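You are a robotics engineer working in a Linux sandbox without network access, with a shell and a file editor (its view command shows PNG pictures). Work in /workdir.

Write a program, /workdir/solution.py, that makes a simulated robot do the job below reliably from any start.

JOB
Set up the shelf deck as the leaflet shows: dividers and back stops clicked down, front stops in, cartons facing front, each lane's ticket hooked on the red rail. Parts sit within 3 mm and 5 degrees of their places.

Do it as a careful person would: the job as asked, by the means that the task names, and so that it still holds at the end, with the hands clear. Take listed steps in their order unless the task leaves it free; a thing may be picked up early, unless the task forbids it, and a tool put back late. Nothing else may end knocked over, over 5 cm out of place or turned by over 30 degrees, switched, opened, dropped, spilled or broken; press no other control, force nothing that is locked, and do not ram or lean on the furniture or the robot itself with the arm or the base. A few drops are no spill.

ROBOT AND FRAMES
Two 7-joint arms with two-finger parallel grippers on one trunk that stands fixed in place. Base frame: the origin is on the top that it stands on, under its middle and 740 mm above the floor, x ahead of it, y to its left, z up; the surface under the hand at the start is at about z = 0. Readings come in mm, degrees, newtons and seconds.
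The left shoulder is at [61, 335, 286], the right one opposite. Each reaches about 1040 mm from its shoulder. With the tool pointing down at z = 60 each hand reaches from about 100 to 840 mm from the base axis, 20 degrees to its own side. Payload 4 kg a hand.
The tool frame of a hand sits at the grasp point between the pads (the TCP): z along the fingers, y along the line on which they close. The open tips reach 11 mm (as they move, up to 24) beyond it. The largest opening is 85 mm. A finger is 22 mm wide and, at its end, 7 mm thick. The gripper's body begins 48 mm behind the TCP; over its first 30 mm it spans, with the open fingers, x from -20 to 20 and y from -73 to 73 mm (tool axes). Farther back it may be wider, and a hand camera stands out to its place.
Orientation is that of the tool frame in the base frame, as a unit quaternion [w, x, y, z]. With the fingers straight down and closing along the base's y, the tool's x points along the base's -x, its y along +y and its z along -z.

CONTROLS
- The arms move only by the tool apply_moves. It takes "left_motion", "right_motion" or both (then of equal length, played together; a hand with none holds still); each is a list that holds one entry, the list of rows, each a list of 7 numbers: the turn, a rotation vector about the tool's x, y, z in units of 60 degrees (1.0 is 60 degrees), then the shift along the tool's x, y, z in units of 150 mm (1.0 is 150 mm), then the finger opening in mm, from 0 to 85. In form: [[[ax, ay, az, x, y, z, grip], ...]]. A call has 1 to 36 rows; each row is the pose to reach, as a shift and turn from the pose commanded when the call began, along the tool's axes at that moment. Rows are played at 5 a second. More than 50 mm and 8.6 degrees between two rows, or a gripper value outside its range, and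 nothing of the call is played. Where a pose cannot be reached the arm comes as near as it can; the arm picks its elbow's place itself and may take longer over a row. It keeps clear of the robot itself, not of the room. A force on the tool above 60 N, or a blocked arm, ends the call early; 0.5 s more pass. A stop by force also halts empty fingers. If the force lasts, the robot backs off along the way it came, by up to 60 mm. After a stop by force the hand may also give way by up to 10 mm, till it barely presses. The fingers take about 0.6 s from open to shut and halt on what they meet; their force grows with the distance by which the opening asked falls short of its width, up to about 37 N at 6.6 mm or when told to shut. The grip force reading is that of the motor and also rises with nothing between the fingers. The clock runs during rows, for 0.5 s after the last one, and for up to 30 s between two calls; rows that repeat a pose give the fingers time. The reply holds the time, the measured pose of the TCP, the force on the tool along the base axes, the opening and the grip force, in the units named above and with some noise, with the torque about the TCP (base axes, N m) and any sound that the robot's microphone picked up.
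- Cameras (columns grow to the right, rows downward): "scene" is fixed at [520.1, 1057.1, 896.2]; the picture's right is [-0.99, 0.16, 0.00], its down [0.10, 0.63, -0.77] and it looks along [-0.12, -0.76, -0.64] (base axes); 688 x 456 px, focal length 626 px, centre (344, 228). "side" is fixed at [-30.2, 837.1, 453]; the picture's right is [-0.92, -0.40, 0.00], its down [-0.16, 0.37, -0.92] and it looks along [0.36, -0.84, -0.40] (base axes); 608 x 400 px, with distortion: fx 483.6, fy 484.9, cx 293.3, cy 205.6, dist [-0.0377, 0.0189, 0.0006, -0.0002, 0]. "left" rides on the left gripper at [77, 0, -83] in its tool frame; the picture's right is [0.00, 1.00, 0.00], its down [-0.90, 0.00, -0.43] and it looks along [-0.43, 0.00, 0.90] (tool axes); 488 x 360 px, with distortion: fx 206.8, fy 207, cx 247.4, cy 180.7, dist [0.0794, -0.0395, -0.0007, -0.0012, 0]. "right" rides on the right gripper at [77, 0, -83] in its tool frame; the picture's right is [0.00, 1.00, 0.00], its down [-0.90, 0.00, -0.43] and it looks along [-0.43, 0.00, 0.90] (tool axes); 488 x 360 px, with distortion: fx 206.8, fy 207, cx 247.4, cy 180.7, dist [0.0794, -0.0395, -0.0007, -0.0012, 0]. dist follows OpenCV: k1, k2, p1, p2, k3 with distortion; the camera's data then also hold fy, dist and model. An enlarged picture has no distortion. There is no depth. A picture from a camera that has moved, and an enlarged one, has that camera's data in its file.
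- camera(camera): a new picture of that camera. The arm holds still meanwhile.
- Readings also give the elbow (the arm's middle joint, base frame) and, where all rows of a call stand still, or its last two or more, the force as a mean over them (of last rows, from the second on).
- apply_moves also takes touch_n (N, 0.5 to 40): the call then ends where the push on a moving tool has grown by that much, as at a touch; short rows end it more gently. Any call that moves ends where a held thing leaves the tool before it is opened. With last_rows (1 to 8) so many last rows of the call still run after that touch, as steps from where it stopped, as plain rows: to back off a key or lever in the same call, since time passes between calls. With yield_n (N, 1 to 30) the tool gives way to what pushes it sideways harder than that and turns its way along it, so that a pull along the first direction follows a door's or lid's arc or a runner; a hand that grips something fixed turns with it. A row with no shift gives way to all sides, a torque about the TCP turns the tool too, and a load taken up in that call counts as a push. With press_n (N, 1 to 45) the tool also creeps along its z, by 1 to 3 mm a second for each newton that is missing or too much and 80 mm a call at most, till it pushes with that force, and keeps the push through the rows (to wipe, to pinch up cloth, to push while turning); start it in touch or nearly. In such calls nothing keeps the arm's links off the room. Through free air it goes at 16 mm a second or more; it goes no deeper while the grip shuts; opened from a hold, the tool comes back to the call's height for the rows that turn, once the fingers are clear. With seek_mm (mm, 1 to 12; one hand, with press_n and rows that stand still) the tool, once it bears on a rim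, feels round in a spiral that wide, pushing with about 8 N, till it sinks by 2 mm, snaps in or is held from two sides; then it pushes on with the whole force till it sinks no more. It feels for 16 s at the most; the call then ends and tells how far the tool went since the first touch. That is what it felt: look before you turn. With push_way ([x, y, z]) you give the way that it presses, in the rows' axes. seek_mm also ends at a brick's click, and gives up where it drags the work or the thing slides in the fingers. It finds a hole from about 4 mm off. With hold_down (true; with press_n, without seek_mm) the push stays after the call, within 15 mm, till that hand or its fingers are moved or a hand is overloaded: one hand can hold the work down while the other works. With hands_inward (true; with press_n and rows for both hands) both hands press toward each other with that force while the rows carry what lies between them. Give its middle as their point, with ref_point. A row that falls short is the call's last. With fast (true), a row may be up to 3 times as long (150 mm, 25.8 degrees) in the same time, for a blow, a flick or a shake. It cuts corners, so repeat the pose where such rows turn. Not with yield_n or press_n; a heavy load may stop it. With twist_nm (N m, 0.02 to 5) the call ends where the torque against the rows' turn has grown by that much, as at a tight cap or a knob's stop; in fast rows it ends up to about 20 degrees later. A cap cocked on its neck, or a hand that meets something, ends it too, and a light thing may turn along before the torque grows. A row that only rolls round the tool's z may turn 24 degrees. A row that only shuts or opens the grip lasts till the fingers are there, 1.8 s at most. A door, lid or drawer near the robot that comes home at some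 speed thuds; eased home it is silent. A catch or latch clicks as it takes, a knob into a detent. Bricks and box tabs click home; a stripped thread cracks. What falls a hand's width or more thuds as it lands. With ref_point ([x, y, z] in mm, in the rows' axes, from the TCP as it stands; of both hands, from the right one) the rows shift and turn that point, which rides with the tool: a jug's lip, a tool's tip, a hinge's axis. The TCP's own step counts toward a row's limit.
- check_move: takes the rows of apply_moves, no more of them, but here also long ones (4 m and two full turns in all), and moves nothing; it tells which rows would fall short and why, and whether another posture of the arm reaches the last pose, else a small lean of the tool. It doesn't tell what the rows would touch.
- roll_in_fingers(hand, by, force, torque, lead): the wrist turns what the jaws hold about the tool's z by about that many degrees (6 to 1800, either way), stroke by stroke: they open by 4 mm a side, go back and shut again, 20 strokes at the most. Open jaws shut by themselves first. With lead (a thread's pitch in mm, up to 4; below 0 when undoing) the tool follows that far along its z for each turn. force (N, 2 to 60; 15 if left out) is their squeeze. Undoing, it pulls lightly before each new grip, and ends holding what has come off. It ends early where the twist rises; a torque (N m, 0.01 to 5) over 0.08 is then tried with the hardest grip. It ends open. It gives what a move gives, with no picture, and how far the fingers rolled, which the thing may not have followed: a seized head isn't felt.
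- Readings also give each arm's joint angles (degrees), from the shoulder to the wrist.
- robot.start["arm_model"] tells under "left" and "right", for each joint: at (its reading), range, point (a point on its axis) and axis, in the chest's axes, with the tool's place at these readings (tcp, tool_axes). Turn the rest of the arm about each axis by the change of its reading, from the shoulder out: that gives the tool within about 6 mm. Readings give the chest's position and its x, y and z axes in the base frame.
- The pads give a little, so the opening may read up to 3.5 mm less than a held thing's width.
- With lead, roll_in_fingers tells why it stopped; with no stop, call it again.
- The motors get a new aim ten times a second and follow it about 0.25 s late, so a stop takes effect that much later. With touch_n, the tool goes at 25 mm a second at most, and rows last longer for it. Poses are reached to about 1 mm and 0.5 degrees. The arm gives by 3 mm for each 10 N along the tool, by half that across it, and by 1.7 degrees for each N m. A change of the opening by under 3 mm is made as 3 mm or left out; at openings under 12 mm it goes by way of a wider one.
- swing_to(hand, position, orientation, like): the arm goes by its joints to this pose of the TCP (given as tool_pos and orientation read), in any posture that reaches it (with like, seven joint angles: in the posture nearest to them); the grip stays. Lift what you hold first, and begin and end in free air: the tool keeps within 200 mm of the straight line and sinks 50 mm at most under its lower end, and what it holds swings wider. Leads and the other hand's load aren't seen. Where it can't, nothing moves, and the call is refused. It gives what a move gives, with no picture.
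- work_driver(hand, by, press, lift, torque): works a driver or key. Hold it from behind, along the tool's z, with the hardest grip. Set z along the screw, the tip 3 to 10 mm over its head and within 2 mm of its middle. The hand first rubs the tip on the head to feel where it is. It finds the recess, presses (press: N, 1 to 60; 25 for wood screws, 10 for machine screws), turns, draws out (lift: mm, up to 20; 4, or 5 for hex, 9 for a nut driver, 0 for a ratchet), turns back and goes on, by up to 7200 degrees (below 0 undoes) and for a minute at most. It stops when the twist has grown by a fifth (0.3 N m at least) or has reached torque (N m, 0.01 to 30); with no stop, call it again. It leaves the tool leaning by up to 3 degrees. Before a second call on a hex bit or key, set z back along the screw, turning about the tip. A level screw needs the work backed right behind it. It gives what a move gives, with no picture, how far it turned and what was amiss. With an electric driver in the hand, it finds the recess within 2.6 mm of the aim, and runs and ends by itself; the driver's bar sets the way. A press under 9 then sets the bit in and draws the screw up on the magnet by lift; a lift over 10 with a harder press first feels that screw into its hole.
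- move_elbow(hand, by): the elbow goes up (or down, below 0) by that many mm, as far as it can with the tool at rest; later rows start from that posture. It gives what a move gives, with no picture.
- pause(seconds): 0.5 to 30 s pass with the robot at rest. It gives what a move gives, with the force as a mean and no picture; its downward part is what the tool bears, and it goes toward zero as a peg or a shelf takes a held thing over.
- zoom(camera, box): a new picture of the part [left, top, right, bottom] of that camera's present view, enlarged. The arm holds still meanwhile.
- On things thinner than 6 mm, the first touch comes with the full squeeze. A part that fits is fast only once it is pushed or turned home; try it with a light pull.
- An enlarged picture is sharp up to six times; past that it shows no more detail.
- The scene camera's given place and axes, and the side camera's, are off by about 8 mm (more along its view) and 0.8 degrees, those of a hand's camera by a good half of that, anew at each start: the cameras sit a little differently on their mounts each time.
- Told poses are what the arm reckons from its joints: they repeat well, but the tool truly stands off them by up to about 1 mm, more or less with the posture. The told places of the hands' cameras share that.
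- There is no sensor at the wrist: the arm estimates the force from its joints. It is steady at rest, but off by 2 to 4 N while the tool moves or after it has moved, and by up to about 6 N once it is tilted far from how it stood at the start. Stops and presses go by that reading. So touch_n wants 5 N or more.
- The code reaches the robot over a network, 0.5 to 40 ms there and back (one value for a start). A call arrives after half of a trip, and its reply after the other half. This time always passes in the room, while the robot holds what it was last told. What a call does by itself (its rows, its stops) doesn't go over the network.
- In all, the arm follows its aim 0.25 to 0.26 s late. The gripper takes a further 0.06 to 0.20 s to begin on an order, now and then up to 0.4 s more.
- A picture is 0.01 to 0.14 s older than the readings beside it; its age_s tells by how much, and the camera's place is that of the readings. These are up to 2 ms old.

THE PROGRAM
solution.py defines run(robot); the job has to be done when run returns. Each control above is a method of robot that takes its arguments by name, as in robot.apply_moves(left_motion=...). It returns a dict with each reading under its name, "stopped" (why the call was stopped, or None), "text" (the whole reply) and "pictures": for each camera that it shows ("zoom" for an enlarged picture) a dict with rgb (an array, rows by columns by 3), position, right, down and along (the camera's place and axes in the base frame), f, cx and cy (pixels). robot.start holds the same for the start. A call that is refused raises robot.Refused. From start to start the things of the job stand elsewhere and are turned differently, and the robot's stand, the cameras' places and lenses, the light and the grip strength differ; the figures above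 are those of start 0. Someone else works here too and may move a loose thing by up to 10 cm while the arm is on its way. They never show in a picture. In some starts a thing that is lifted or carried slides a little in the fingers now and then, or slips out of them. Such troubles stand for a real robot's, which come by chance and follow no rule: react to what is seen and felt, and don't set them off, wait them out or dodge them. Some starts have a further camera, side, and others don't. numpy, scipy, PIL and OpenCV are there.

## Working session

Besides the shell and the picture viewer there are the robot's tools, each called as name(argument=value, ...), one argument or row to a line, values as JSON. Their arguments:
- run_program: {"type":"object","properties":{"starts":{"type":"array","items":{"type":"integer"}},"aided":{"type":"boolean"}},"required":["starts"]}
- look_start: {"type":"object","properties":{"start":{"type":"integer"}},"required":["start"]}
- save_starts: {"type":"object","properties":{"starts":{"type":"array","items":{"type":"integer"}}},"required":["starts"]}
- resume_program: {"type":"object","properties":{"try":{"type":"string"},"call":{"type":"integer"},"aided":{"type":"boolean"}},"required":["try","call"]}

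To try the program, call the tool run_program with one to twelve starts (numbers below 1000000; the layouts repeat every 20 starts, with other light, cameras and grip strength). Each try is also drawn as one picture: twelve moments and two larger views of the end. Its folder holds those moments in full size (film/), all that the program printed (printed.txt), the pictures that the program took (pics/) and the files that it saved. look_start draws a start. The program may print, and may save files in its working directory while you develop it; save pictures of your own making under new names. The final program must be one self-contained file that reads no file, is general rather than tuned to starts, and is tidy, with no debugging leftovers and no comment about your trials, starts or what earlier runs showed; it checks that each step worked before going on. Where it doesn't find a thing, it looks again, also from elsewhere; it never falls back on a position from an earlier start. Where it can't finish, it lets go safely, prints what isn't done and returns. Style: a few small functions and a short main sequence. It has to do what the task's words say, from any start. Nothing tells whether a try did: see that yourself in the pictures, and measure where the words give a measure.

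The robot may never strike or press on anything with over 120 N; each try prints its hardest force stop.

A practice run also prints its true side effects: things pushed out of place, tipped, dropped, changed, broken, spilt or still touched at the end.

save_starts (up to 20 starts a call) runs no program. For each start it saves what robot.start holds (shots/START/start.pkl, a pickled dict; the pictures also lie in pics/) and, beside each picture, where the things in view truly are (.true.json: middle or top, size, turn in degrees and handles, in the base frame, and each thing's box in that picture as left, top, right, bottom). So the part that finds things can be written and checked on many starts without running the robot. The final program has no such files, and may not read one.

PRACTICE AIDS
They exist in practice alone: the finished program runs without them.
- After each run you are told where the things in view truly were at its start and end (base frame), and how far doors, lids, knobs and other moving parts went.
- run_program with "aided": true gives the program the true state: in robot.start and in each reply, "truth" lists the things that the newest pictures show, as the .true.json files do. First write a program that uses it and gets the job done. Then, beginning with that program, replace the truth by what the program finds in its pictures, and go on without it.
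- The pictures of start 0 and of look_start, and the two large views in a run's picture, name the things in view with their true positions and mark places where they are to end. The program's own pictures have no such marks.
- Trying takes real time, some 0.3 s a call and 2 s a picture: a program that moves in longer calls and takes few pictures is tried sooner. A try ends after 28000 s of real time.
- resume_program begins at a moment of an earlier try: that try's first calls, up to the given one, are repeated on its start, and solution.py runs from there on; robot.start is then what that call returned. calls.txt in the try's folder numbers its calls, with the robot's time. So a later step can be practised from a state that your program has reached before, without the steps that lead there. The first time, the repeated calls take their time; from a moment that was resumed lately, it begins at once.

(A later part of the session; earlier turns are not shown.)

View /workdir/view/b.png

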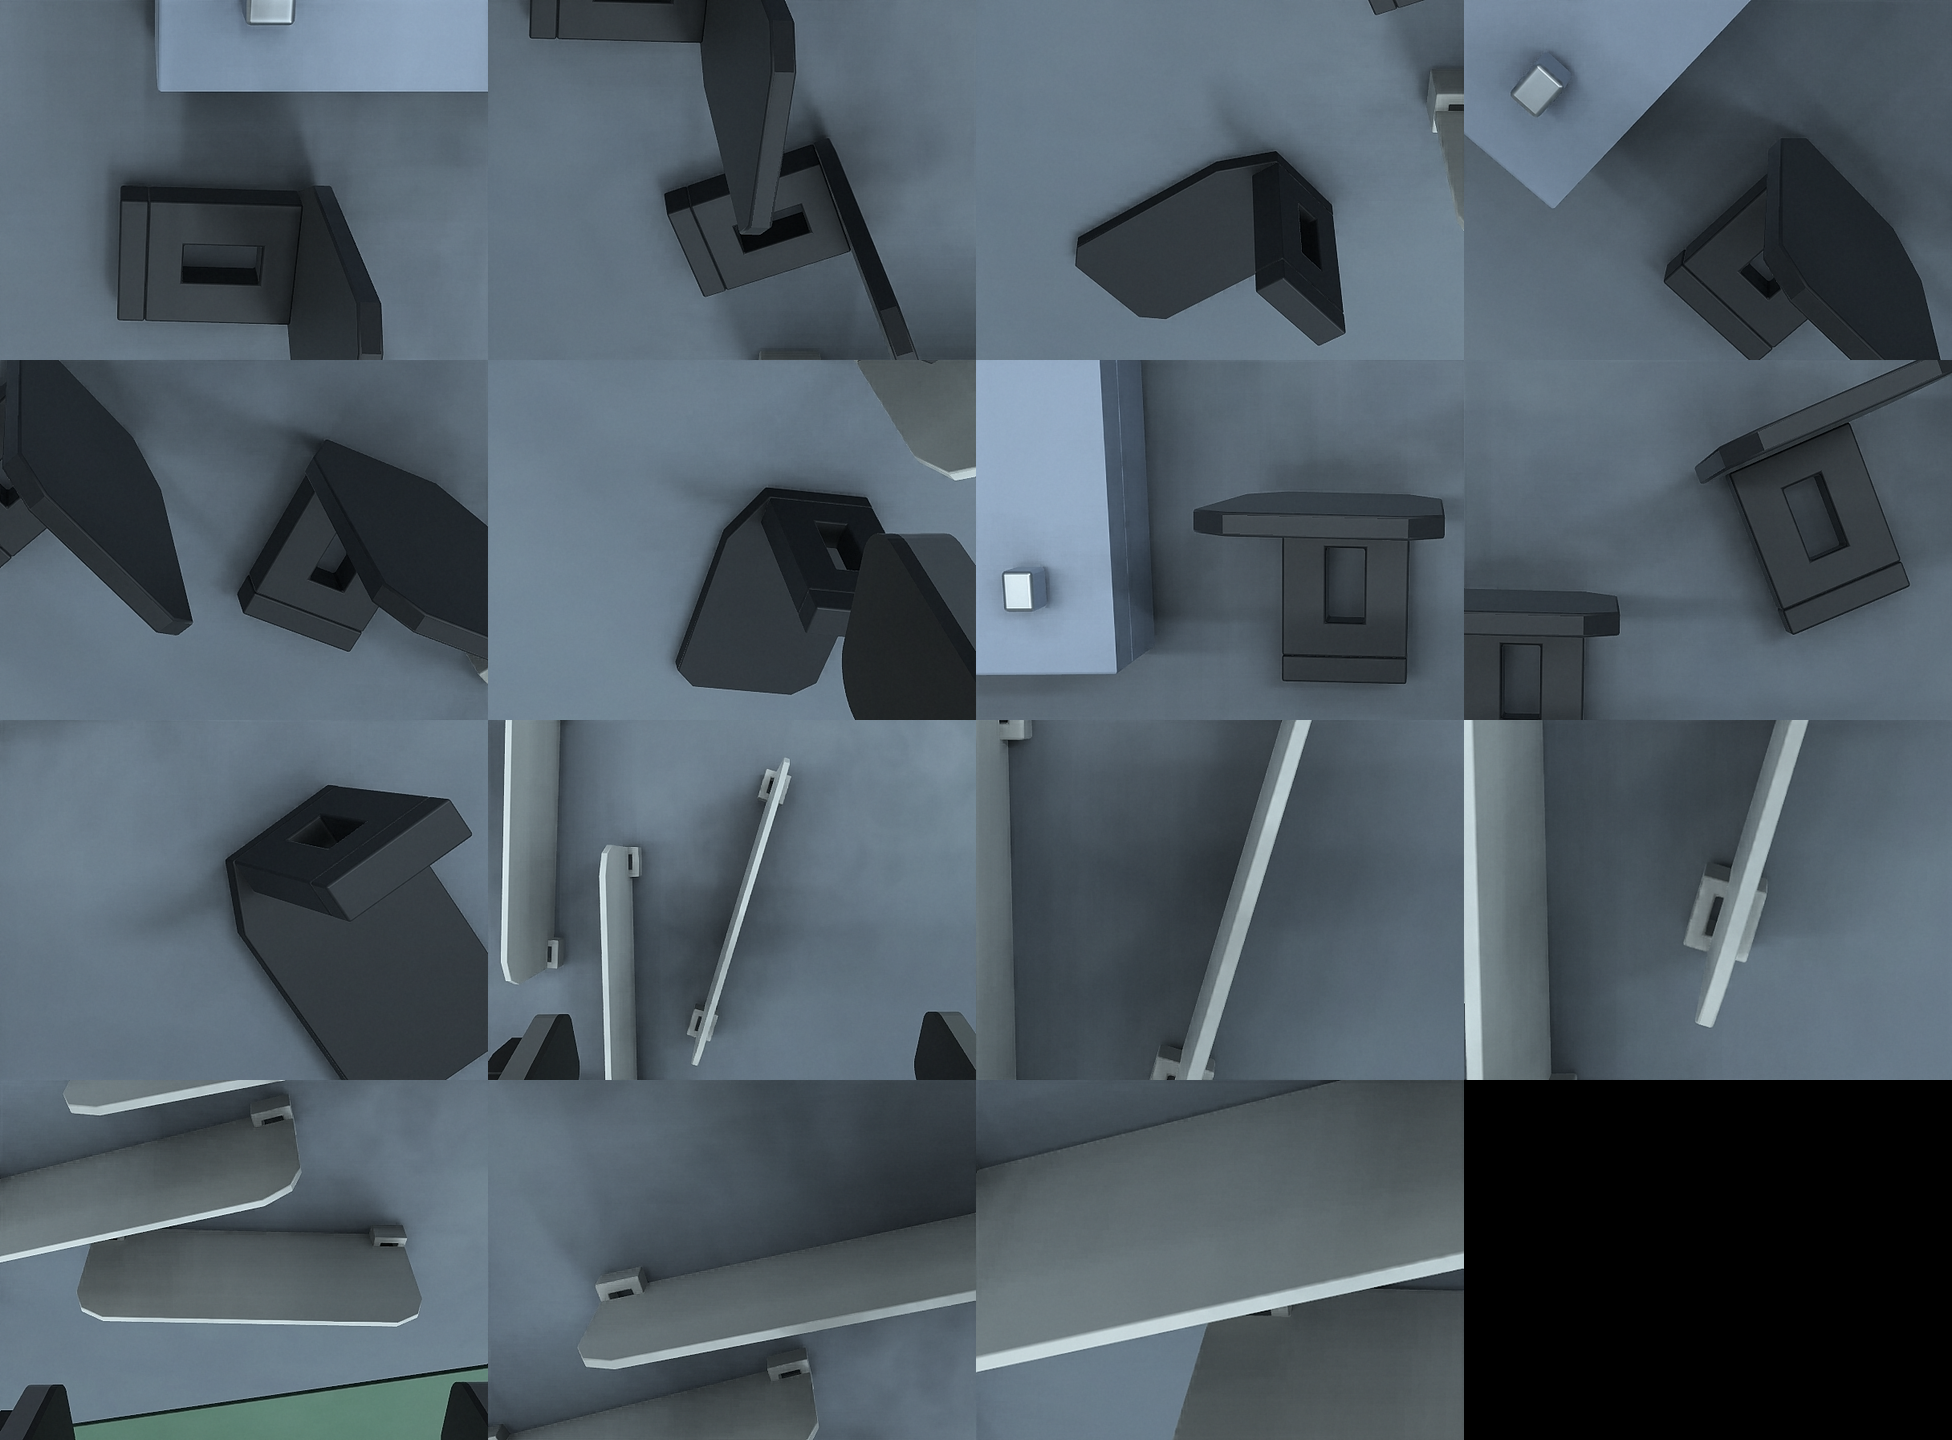

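View /workdir/view/c.png

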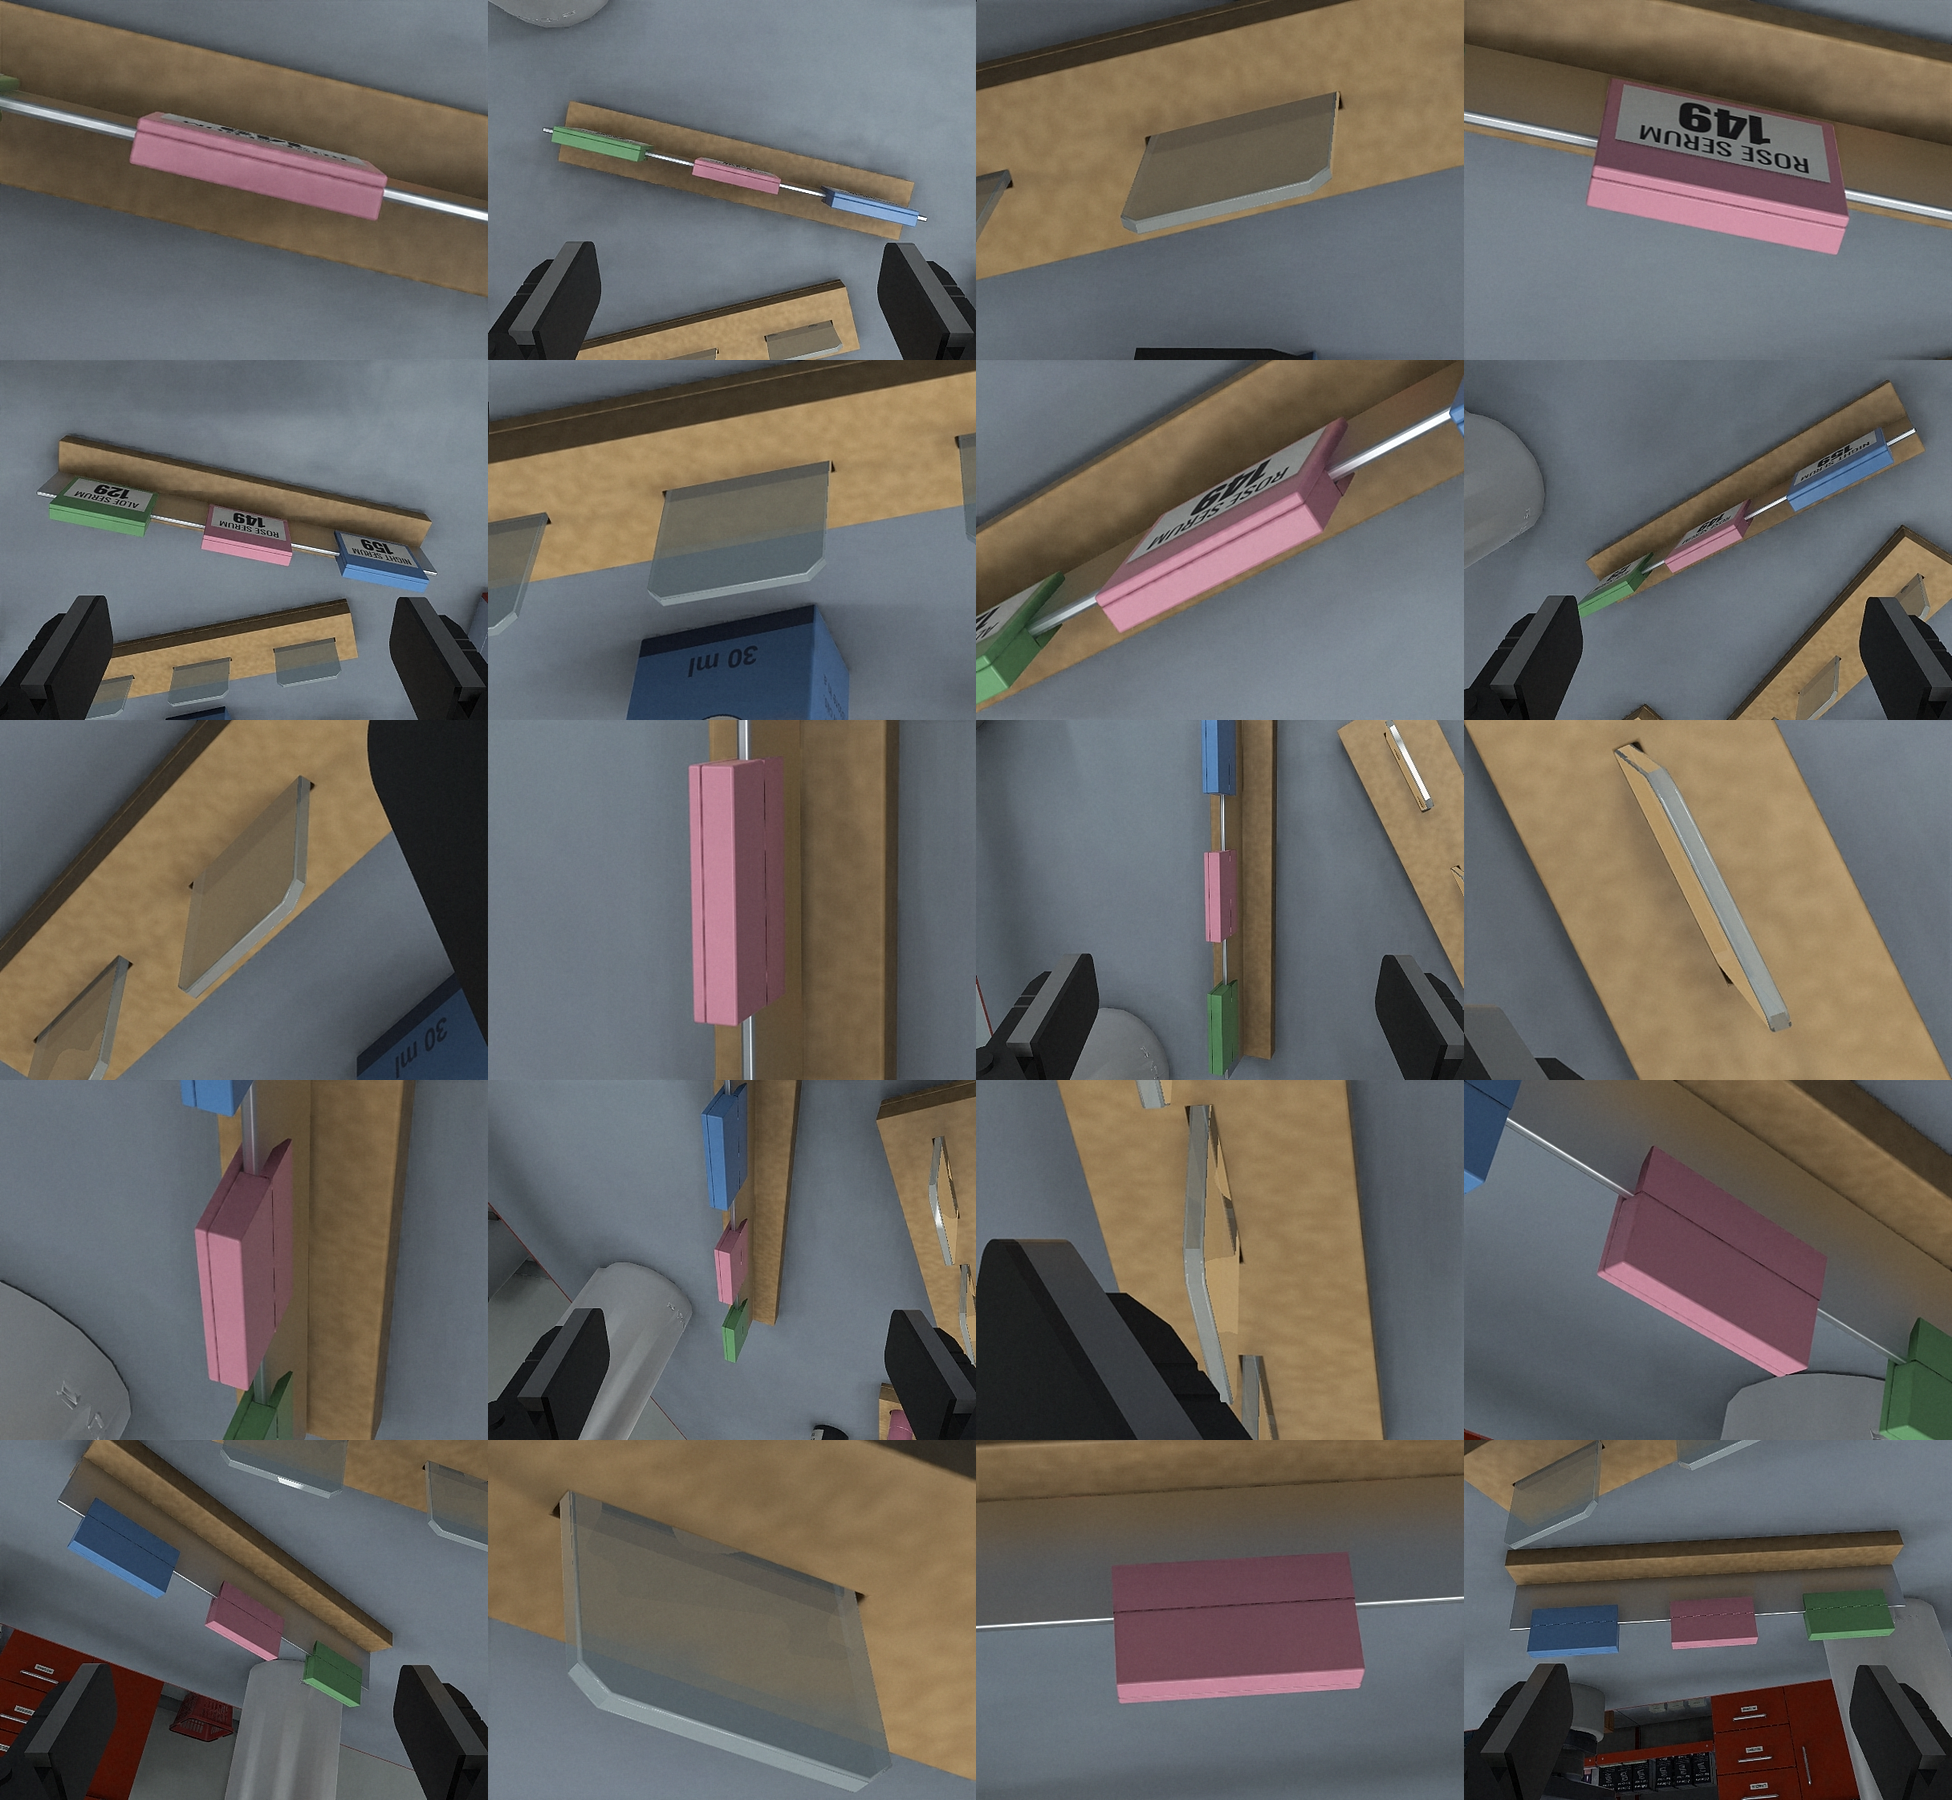

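```bash
cd /workdir; cat > dev/tools.py <<'EOF'
import json, numpy as np, cv2
from PIL import Image
def load(path):
    path = path.replace('.png', '')
    d = json.load(open(path + '.json'))
    for k in ('position', 'right', 'down', 'along', 'dist'):
        if k in d: d[k] = np.array(d[k], float)
    d['rgb'] = np.array(Image.open(path + '.png').convert('RGB'))
    return d
def ray(p, u, v):
    d = p['right'] * (u - p['cx']) / p['f'] + p['down'] * (v - p['cy']) / p.get('fy', p['f']) + p['along']
    return d / np.linalg.norm(d)
def tri(obs):
    A = np.zeros((3, 3)); b = np.zeros(3)
    for p, u, v in obs:
        d = ray(p, u, v); M = np.eye(3) - np.outer(d, d); A += M; b += M @ p['position']
    X = np.linalg.solve(A, b)
    res = [np.linalg.norm(np.cross(X - p['position'], ray(p, u, v))) for p, u, v in obs]
    return X, np.array(res)
def onz(p, u, v, z):
    d = ray(p, u, v); return p['position'] + d * (z - p['position'][2]) / d[2]
EOF
cat > dev/m1.py <<'EOF'
import sys; sys.path.insert(0,'dev')
from tools import *
np.set_printoptions(precision=1, suppress=True)
P='runs/005_start0/pics/'
a,b,d,g=[load(P+n+'_zoom') for n in ('004','008','014','024')]
for name,obs in dict(
 backR=[(a,107,269),(b,603-488,256),(d,1629-1464,42),(g,1374-976,471-360)],
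 backL=[(a,387,267),(b,869-488,253),(d,1640-1464,326),(g,1076-976,473-360)],
 frontR=[(a,93,59),(b,534-488,89),(d,1850-1464,41),(g,1361-976,669-360)],
 midR=[(a,152,216),(b,638-488,225),(d,1689-1464,94),(g,1322-976,529-360)],
 midL=[(a,344,216),(b,834-488,223),(d,1692-1464,284),(g,1128-976,530-360)],
 cornBR=[(a,88,289),(b,589-488,264),(d,1603-1464,18),(g,1395-976,444-360)],
 cornBL=[(b,883-488,262),(d,1618-1464,341),(g,1053-976,447-360)],
 railR=[(a,63,31),(d,1878-1464,13)],
 railL=[(a,432,31),(d,1858-1464,346)],
 slot=[(a,113,72),(b,563-488,94),(d,1834-1464,59),(g,1346-976,657-360)],
 slot2=[(a,183,72),(b,654-488,94),(d,1833-1464,128),(g,1284-976,657-360)],
 ).items():
    print(name,*tri(obs))
print(open(P+'004_zoom.json').read())
EOF
python3 dev/m1.py
```

```text
backR [420.  -21.5  53. ] [4.7 2.7 2.2 4.3]
backL [418.8 164.7  51.1] [4.6 2.7 2.5 4.5]
frontR [286.6 -22.5  51.6] [4.1 2.  2.8 3.5]
midR [383.8   9.4  54.1] [4.5 2.5 2.  4.3]
midL [383.  133.2  53.4] [5.  2.8 2.4 4.7]
cornBR [436.4 -36.3  48.5] [4.5 2.4 2.3 3.4]
cornBL [433.7 179.4  46.3] [2.1 2.1 3.7]
railR [277.6 -31.3  71.3] [1.1 1.1]
railL [276.2 171.3  71.9] [2.4 2.4]
slot [293.3 -13.   45.9] [4.5 2.4 2.5 4.4]
slot2 [292.9  30.4  46.4] [4.9 2.8 2.8 4.7]
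{"position": [321.5, 69.1, 301.1], "right": [-0.0038, 1.0, 0.0027], "down": [0.9844, 0.0032, 0.176], "along": [0.176, 0.0033, -0.9844], "f": 395.5, "cx": 244.1, "cy": 181.8, "age_s": 0.08}
```

```bash
cd /workdir; cat > dev/fitdev.py <<'EOF'
"""Offline edge fitter with free dimensions."""
import numpy as np, cv2
from scipy.spatial import ConvexHull
from scipy.spatial.transform import Rotation as Rot
from scipy.optimize import least_squares
from scipy.ndimage import map_coordinates
from tools import load

def box(x0, x1, y0, y1, z0, z1):
    return np.array([[x, y, z] for x in (x0, x1) for y in (y0, y1) for z in (z0, z1)], float)
def prism(outline, axis, a, b):
    return np.array([np.insert(np.array(p, float), axis, t) for p in outline for t in (a, b)])

def topo(V):
    h = ConvexHull(V); E = []
    for i, nb in enumerate(h.neighbors):
        for k, j in enumerate(nb):
            if j > i and h.equations[i, :3] @ h.equations[j, :3] < 0.999:
                a, b = np.delete(h.simplices[i], k)
                E.append((a, b, h.equations[i, :3], h.equations[j, :3]))
    return E, h.equations

class View:
    def __init__(s, pic, key=0):
        s.f, s.cx, s.cy = pic['f'], pic['cx'], pic['cy']
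        s.rgb = pic['rgb']; s.key = key
        if 'dist' in pic:
            K = np.array([[s.f, 0, s.cx], [0, pic['fy'], s.cy], [0, 0, 1]])
            K2 = K.copy(); K2[1, 1] = s.f
            s.rgb = cv2.undistort(s.rgb, K, pic['dist'], None, K2)
        s.pos = pic['position']; s.A = Rot.from_matrix(np.array([pic['right'], pic['down'], pic['along']])).as_matrix()
        s.img = cv2.GaussianBlur(np.log(s.rgb.astype(np.float32) + 12), (0, 0), 0.8)
    def cam(s, m):
        return s.pos + s.A.T @ m[:3], Rot.from_rotvec(np.radians(m[3:6])).as_matrix() @ s.A
    def project(s, P, m):
        c, A = s.cam(m); Q = (P - c) @ A.T
        return s.f * Q[:, :2] / Q[:, 2:] + [s.cx, s.cy]

def pose(p):
    R = Rot.from_euler('xyz', [p.get('roll', 0), p.get('pitch', 0), p['yaw']], degrees=True).as_matrix()
    return R, np.array([p['x'], p['y'], p['z']])
def mount(p, v): return np.array([p.get(f'c{v.key}_{i}', 0.0) for i in range(6)])

def samples(build, p, step):
    solids, lines = build(p)
    S = []; off = 0; planes = []
    for V in solids:
        E, eq = topo(V); planes.append(eq)
        for a, b, n1, n2 in E:
            S.append((a + off, b + off, n1, n2))
        off += len(V)
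    for L in lines:
        n = np.cross(L[1] - L[0], L[2] - L[1]); n /= np.linalg.norm(n)
        for i in range(len(L)): S.append((off + i, off + (i + 1) % len(L), n, n))
        off += len(L)
    V = np.vstack(solids + lines); out = []
    for a, b, n1, n2 in S:
        ln = np.linalg.norm(V[a] - V[b]); n = int(max(2, min(ln / step, 25)))
        for t in (np.arange(n) + 1) / (n + 1): out.append((a, b, t, *n1, *n2))
    out = np.array(out)
    return out[:, 0].astype(int), out[:, 1].astype(int), out[:, 2:3], out[:, 3:6], out[:, 6:9], planes

def visible(P, n1, n2, planes, c):
    d = c - P; d /= np.linalg.norm(d, axis=1)[:, None]
    ok = ((d * n1).sum(1) > 0.05) | ((d * n2).sum(1) > 0.05)
    for eq in planes:
        den = d @ eq[:, :3].T; num = -(P @ eq[:, :3].T + eq[:, 3] + 0.05)
        with np.errstate(all='ignore'): t = num / den
        lo = np.where(den < 0, t, -1e9).max(1); hi = np.where(den >= 0, t, 1e9).min(1)
        ok &= ~((hi > lo) & (hi > 0))
    return ok

def fit(build, p, free, views, ranges, step=2.0, thr=0.012, prior={}, verbose=True):
    p = dict(p)
    for rng in ranges:
        ia, ib, t, n1, n2, planes = samples(build, p, step)
        def pts(q):
            s, l = build(q); V = np.vstack(s + l); R, T = pose(q)
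            return (V[ia] * (1 - t) + V[ib] * t) @ R.T + T, (V[ib] - V[ia]) @ R.T
        P, D = pts(p); R, T = pose(p); M = []
        for v in views:
            m = mount(p, v); c, A = v.cam(m)
            ok = visible((P - T) @ R, n1, n2, planes, (c - T) @ R)
            uv = v.project(P, m); tg = v.project(P + D * 1e-3, m) - uv
            tg /= np.linalg.norm(tg, axis=1)[:, None]; nr = np.c_[-tg[:, 1], tg[:, 0]]
            h, w = v.rgb.shape[:2]
            ok &= (uv[:, 0] > 4) & (uv[:, 0] < w - 5) & (uv[:, 1] > 4) & (uv[:, 1] < h - 5)
            i = np.where(ok)[0]
            if not len(i): continue
            sc = v.f / np.median((P[i] - c) @ A[2]); r = max(2.0, rng * sc)
            s = np.arange(-int(r * 2) - 2, int(r * 2) + 3) * 0.5
            prof = 0
            for e in (-1, 0, 1):
                xy = (uv[i, None] + e * tg[i, None] + s[None, :, None] * nr[i, None]).astype(np.float32)
                prof = prof + cv2.remap(v.img, xy[..., 0], xy[..., 1], cv2.INTER_LINEAR, borderMode=cv2.BORDER_REPLICATE) / 3
            g = np.sqrt((np.gradient(prof, axis=1) ** 2).mean(2)) * 2
            pk = (g[:, 1:-1] >= g[:, :-2]) & (g[:, 1:-1] >= g[:, 2:]) & (g[:, 1:-1] > thr)
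            val = np.where(pk, np.sqrt(g[:, 1:-1]) * np.exp(-0.5 * (s[1:-1] / (r * 0.7)) ** 2), 0)
            k = val.argmax(1) + 1; j = np.arange(len(i)); good = val.max(1) > 0
            a, b, cc = g[j, k - 1], g[j, k], g[j, k + 1]
            o = s[k] + 0.25 * (a - cc) / np.minimum(a - 2 * b + cc, -1e-9)
            M.append((v, i[good], nr[i][good], (uv[i] + o[:, None] * nr[i])[good], sc))
        def res(x):
            q = {**p, **dict(zip(free, x))}; P, _ = pts(q)
            return np.concatenate([((v.project(P[i], mount(q, v)) - tgt) * nr).sum(1) / sc for v, i, nr, tgt, sc in M] + [[(q[k] - a) / b * 0.3] for k, (a, b) in prior.items()])
        r = least_squares(res, [p.get(k, 0.0) for k in free], loss='cauchy', f_scale=max(0.15, rng / 4), max_nfev=8)
        p.update(zip(free, r.x))
        if verbose: print('rng', rng, 'n', len(r.fun), 'med', np.median(np.abs(r.fun)).round(3))
    return p

def draw(build, p, views, name, cols=4, crop=None):
    ia, ib, t, n1, n2, planes = samples(build, p, 1.0)
    s, l = build(p); V = np.vstack(s + l); R, T = pose(p); L = V[ia] * (1 - t) + V[ib] * t
    ims = []
    for v in views:
        m = mount(p, v); ok = visible(L, n1, n2, planes, (v.cam(m)[0] - T) @ R)
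        im = np.ascontiguousarray((255 * (v.rgb / 255.) ** 0.6).astype(np.uint8))
        for u in v.project(L[ok] @ R.T + T, m):
            x, y = int(round(u[0])), int(round(u[1]))
            if 0 <= x < im.shape[1] and 0 <= y < im.shape[0]: im[y, x] = (255, 255, 0)
        ims.append(cv2.resize(im, (488, 360)) if im.shape[1] != 488 else im)
    while len(ims) % cols: ims.append(ims[0] * 0)
    cv2.imwrite(name, np.vstack([np.hstack(ims[i:i + cols]) for i in range(0, len(ims), cols)])[..., ::-1])
def show(p): print({k: round(float(v), 2) for k, v in p.items()})
EOF
cat > dev/m2.py <<'EOF'
import sys; sys.path.insert(0,'dev')
from fitdev import *
import pickle
P='runs/005_start0/pics/'
views=[View(load(P+n+'_zoom')) for n in ('004','008','011','014','018','021','024','028')]
# manual points first
man={0:[(107,269),(387,267),(93,59),(152,216),(344,216)],1:[(115,256),(381,253),(46,89),(150,225),(346,223)],3:[(165,42),(176,326),(386,41),(225,94),(228,284)],6:[(398,111),(100,113),(385,309),(346,169),(152,170)]}
def res(x):
    return np.concatenate([(views[i].project(x[6:].reshape(-1,3),x[:6])-np.array(u)).ravel() for i,u in man.items()]+[x[:6]*0.02])
r=least_squares(res,np.r_[np.zeros(6),np.ravel([[420,-21,50],[419,165,50],[286,-22,50],[384,9,50],[383,133,50]])])
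print(r.x.round(1),np.abs(r.fun).max())
X=r.x[6:].reshape(-1,3)
def deck(p):
    H=p['H']
    S=[box(p['xf'],p['xb'],-p['W'],p['W'],0,H), box(p['xr'],p['xf'],-p['Wr'],p['Wr'],0,p['Hr'])]
    for k in (-1.5,-.5,.5,1.5):
        for x in (-p['px'],p['px']):
            S.append(box(x-p['pl'],x+p['pl'],k*p['pitch_']-p['pw'],k*p['pitch_']+p['pw'],H,H+p['ph']))
    L=[]
    for k in (-1,0,1):
        y=k*p['pitch_']
        S.append(box(p['bx']-p['bl'],p['bx']+p['bl'],y-p['bw'],y+p['bw'],H,H+p['bh']))
        L.append(np.array([[p['sx']-p['sw'],y-p['sl'],H],[p['sx']+p['sw'],y-p['sl'],H],[p['sx']+p['sw'],y+p['sl'],H],[p['sx']-p['sw'],y+p['sl'],H]]))
    return S,L
p=dict(x=(X[0,0]+X[2,0])/2,y=(X[0,1]+X[1,1])/2,z=0,yaw=0.3,H=X[0,2]-7,xf=-76,xb=82,W=108,xr=-79,Wr=108,Hr=X[0,2]+8,px=67,pl=4,pw=3,ph=7,pitch_=62,bx=30,bl=7.5,bw=3.5,bh=7,sx=-59,sw=2,sl=22)
for i in range(6): p[f'c0_{i}']=r.x[i]
free=[k for k in p if k!='z']
p=fit(deck,p,free,views,[3,3,2,2,1.5,1,1,0.7])
show(p); draw(deck,p,views,'view/a.png')
pickle.dump(p,open('dev/deck0.pkl','wb'))
EOF
time python3 dev/m2.py
```

```text
[-6.300e+00 -6.900e+00  9.000e-01  3.000e-01 -7.000e-01  1.000e-01
  4.240e+02 -2.690e+01  4.050e+01  4.224e+02  1.671e+02  3.960e+01
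  2.849e+02 -2.800e+01  4.090e+01  3.861e+02  5.300e+00  4.190e+01
  3.852e+02  1.343e+02  4.150e+01] 0.8937833385103886
rng 3 n 3950 med 0.801
rng 3 n 3690 med 0.665
rng 2 n 2780 med 0.541
rng 2 n 2817 med 0.456
rng 1.5 n 2717 med 0.357
rng 1 n 2697 med 0.345
rng 1 n 2692 med 0.337
rng 0.7 n 2672 med 0.331
{'x': 354.87, 'y': 69.66, 'z': 0.0, 'yaw': 0.06, 'H': 35.46, 'xf': -75.53, 'xb': 80.77, 'W': 105.68, 'xr': -78.26, 'Wr': 106.67, 'Hr': 48.69, 'px': 67.02, 'pl': 3.85, 'pw': 2.87, 'ph': 4.07, 'pitch_': 63.29, 'bx': 30.48, 'bl': 7.68, 'bw': 3.52, 'bh': 7.66, 'sx': -10648431779962.68, 'sw': 12239264152640.53, 'sl': 22657189251976.67, 'c0_0': -4.3, 'c0_1': -3.67, 'c0_2': 4.36, 'c0_3': -0.31, 'c0_4': -0.33, 'c0_5': -0.33}
real	0m1.712s
user	0m2.793s
sys	0m0.117s
```

View /workdir/view/a.png

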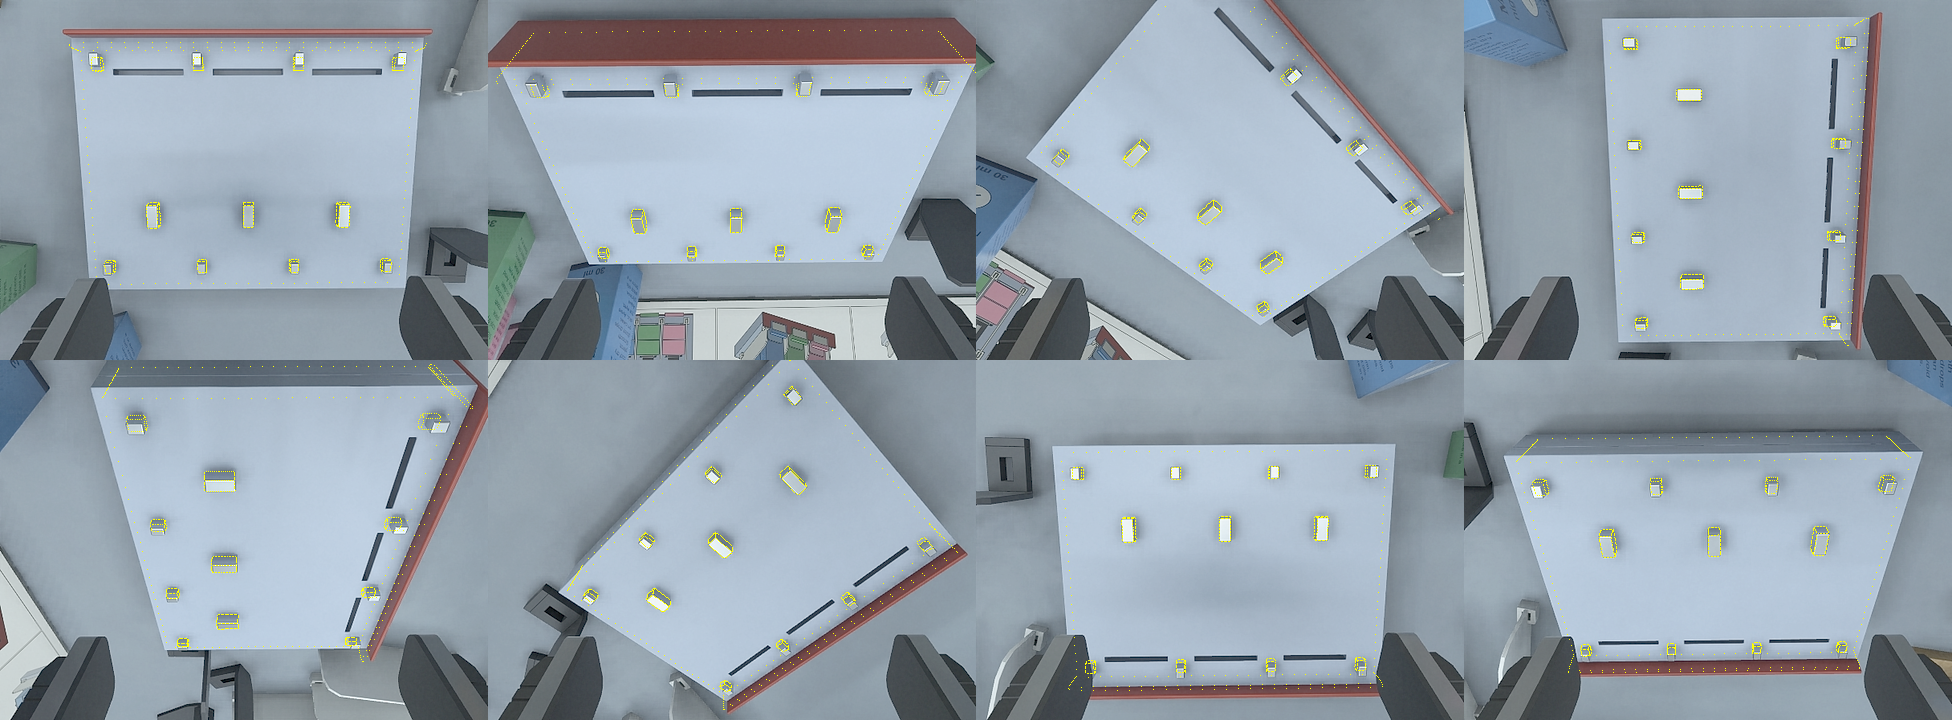

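```bash
cd /workdir; cat > dev/m2.py <<'EOF'
import sys; sys.path.insert(0,'dev')
from fitdev import *
import pickle
np.set_printoptions(precision=1, suppress=True)
P='runs/005_start0/pics/'
views=[View(load(P+n+'_zoom')) for n in ('004','008','011','014','018','021','024','028')]
a,b,d,g=0,1,3,6
obs=dict(
 backR=[(a,107,269),(b,603-488,256),(d,1629-1464,42),(g,1374-976,471-360),(4,136,428-360)],
 backL=[(a,387,267),(b,869-488,253),(d,1640-1464,326),(g,1076-976,473-360),(4,183,645-360)],
 frontR=[(a,93,59),(b,534-488,89),(d,1850-1464,41),(g,1361-976,669-360),(4,440,427-360)],
 midR=[(a,152,216),(b,638-488,225),(d,1689-1464,94),(g,1322-976,529-360)],
 midL=[(a,344,216),(b,834-488,223),(d,1692-1464,284),(g,1128-976,530-360)],
 cornBR=[(a,88,289),(b,589-488,264),(d,1603-1464,18),(g,1395-976,444-360),(4,92,387-360),(7,1922-1464,451-360)],
 cornBL=[(b,883-488,262),(d,1618-1464,341),(g,1053-976,447-360),(4,165,649-360),(7,1505-1464,456-360)],
 railR=[(a,63,31),(d,1878-1464,13),(5,966-488,552-360),(7,1861-1464,672-360)],
 railL=[(a,432,31),(d,1858-1464,346),(4,372,659-360),(5,729-488,712-360)],
 slot=[(a,113,72),(b,563-488,94),(d,1834-1464,59),(g,1346-976,657-360)],
 slot2=[(a,183,72),(b,654-488,94),(d,1833-1464,128),(g,1284-976,657-360)],
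 botBR=[(4,108,362-360),(7,1903-1464,432-360)],
 )
def res(x):
    return np.concatenate([(views[i].project(x[6+3*k:9+3*k][None],x[:6])[0]-[u,v]) for k,o in enumerate(obs.values()) for i,u,v in o]+[x[:6]*0.02])
r=least_squares(res,np.r_[np.zeros(6),np.tile([350,70,40],len(obs))],loss='soft_l1')
print(r.x[:6],np.abs(r.fun).max())
for k,n in enumerate(obs): print(n,r.x[6+3*k:9+3*k])
EOF
time python3 dev/m2.py
```

```text
[   -6.6    -5.4     3.2    -2.4 -1080.7     4.4] 21.61444246063783
backR [423.1 -25.7  41.3]
backL [421.9 166.   39.7]
frontR [285.6 -26.8  41.7]
midR [385.9   5.9  42. ]
midL [385.2 133.6  41.7]
cornBR [440.6 -41.2  34.5]
cornBL [438.7 181.2  35.1]
railR [270.6 -42.5  46. ]
railL [267.8 180.   45.2]
slot [292.5 -17.2  35. ]
slot2 [292.2  27.4  35.4]
botBR [440.7 -41.4   6.5]
real	0m14.837s
user	0m29.296s
sys	0m0.064s
```

```bash
cd /workdir; export OMP_NUM_THREADS=1; sed -i "s/r=least_squares(res,np.r_\[np.zeros(6),np.tile(\[350,70,40\],len(obs))\],loss='soft_l1')/r=least_squares(res,np.r_[np.zeros(6),np.tile([350,70,40],len(obs))]); r=least_squares(res,r.x,loss='soft_l1'); print(r.fun.round(0))/" dev/m2.py; time python3 dev/m2.py
```

```text
[ 1.  0. -1.  1.  0.  0. -0.  1. -0. -1.  0. -1. -0.  1.  0. -1. -1. -0.
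 -1. -0.  0. -0.  1. -0. -0. -0.  2.  1. -0. -0.  0.  0.  0. -0.  0.  0.
  1. -0. -0. -1.  0.  0. -0. -1. -0. -0.  2.  0.  0. -1. -1.  0. -0.  0.
 -0. -0.  1.  1. -1. -0.  1.  1. -0. -0. -0.  0.  0.  0.  0.  1.  1. -0.
  0.  1.  0. -1. -1. -0.  0.  0. -0.  0. -1. -0.  0. -0.  1.  0.  1. -1.
  0. -1.  0. -0. -0. -0. -2.  0.  0.  1. -1. -0. -1.  1. -0. -0.  0. -0.
 -0.  0.]
[-7.7 -4.7  3.2 -0.1 -0.9  0.7] 1.7744718463463869
backR [424.1 -25.   41.7]
backL [420.7 166.6  39.7]
frontR [286.8 -27.9  42.1]
midR [386.6   6.1  42.4]
midL [384.4 133.8  41.6]
cornBR [441.9 -40.3  34.9]
cornBL [437.3 182.1  35.1]
railR [271.8 -43.7  45.7]
railL [266.3 179.2  44.5]
slot [293.6 -18.   35.5]
slot2 [292.7  26.5  35.7]
botBR [442.2 -40.5   6.6]
real	0m0.808s
user	0m0.756s
sys	0m0.044s
```

```bash
cd /workdir; export OMP_NUM_THREADS=1; cat >> dev/m2.py <<'EOF'
def deck(p):
    H=p['H']
    S=[box(p['xf'],p['xb'],-p['W'],p['W'],0,H), box(p['xr'],p['xf'],-p['Wr'],p['Wr'],0,p['Hr'])]
    for k in (-1.5,-.5,.5,1.5):
        for x in (-p['px'],p['px']):
            S.append(box(x-p['pl'],x+p['pl'],k*p['pitch_']-p['pw'],k*p['pitch_']+p['pw'],H,H+p['ph']))
    L=[]
    for k in (-1,0,1):
        y=k*p['pitch_']
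        S.append(box(p['bx']-p['bl'],p['bx']+p['bl'],y-p['bw'],y+p['bw'],H,H+p['bh']))
        L.append(np.array([[p['sx']-p['sw'],y-p['sl'],H],[p['sx']+p['sw'],y-p['sl'],H],[p['sx']+p['sw'],y+p['sl'],H],[p['sx']-p['sw'],y+p['sl'],H]]))
    return S,L
p=dict(x=353.7,y=69.5,z=0,yaw=1.1,H=35,xf=-83,xb=86,W=111.3,xr=-86,Wr=111.3,Hr=45,px=68.6,pl=4,pw=3,ph=6.5,pitch_=64,bx=31.7,bl=7.5,bw=3.5,bh=7,sx=-61.7,sw=2,sl=22.3)
for i in range(6): p[f'c0_{i}']=r.x[i]
free=[k for k in p]
pri={k:(p[k],5) for k in free}
p=fit(deck,p,[k for k in free if k!='z'],views,[2,2,1.5,1,1],prior=pri)
views2=views+[View(load(P+n+'_zoom')) for n in ('034','039','044')]+[View(load(P+n+'_left')) for n in ('000','030','033','038','043')]
p=fit(deck,p,[k for k in free if k!='z'],views2,[3,2,2,1.5,1,1,0.7,0.7],prior=pri)
show(p); draw(deck,p,views2[2:14],'view/a.png')
pickle.dump(p,open('dev/deck0.pkl','wb'))
EOF
time python3 dev/m2.py | tail -14
```

```text
rng 2 n 5257 med 0.17
rng 2 n 4886 med 0.17
rng 1.5 n 4865 med 0.166
rng 1 n 4853 med 0.162
rng 1 n 4854 med 0.159
rng 3 n 7097 med 0.233
rng 2 n 7094 med 0.23
rng 2 n 7097 med 0.229
rng 1.5 n 7079 med 0.225
rng 1 n 7063 med 0.222
rng 1 n 7068 med 0.221
rng 0.7 n 7067 med 0.218
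rng 0.7 n 7066 med 0.217
{'x': 353.56, 'y': 69.72, 'z': 0.0, 'yaw': -0.02, 'H': 34.77, 'xf': -83.12, 'xb': 86.71, 'W': 111.84, 'xr': -85.77, 'Wr': 111.51, 'Hr': 46.72, 'px': 68.82, 'pl': 3.68, 'pw': 2.7, 'ph': 7.85, 'pitch_': 63.9, 'bx': 32.07, 'bl': 7.53, 'bw': 3.56, 'bh': 7.48, 'sx': -62.03, 'sw': 1.92, 'sl': 22.42, 'c0_0': -4.3, 'c0_1': -5.25, 'c0_2': 2.57, 'c0_3': -0.02, 'c0_4': -0.31, 'c0_5': -0.4}
real	0m3.524s
user	0m3.424s
sys	0m0.096s
```

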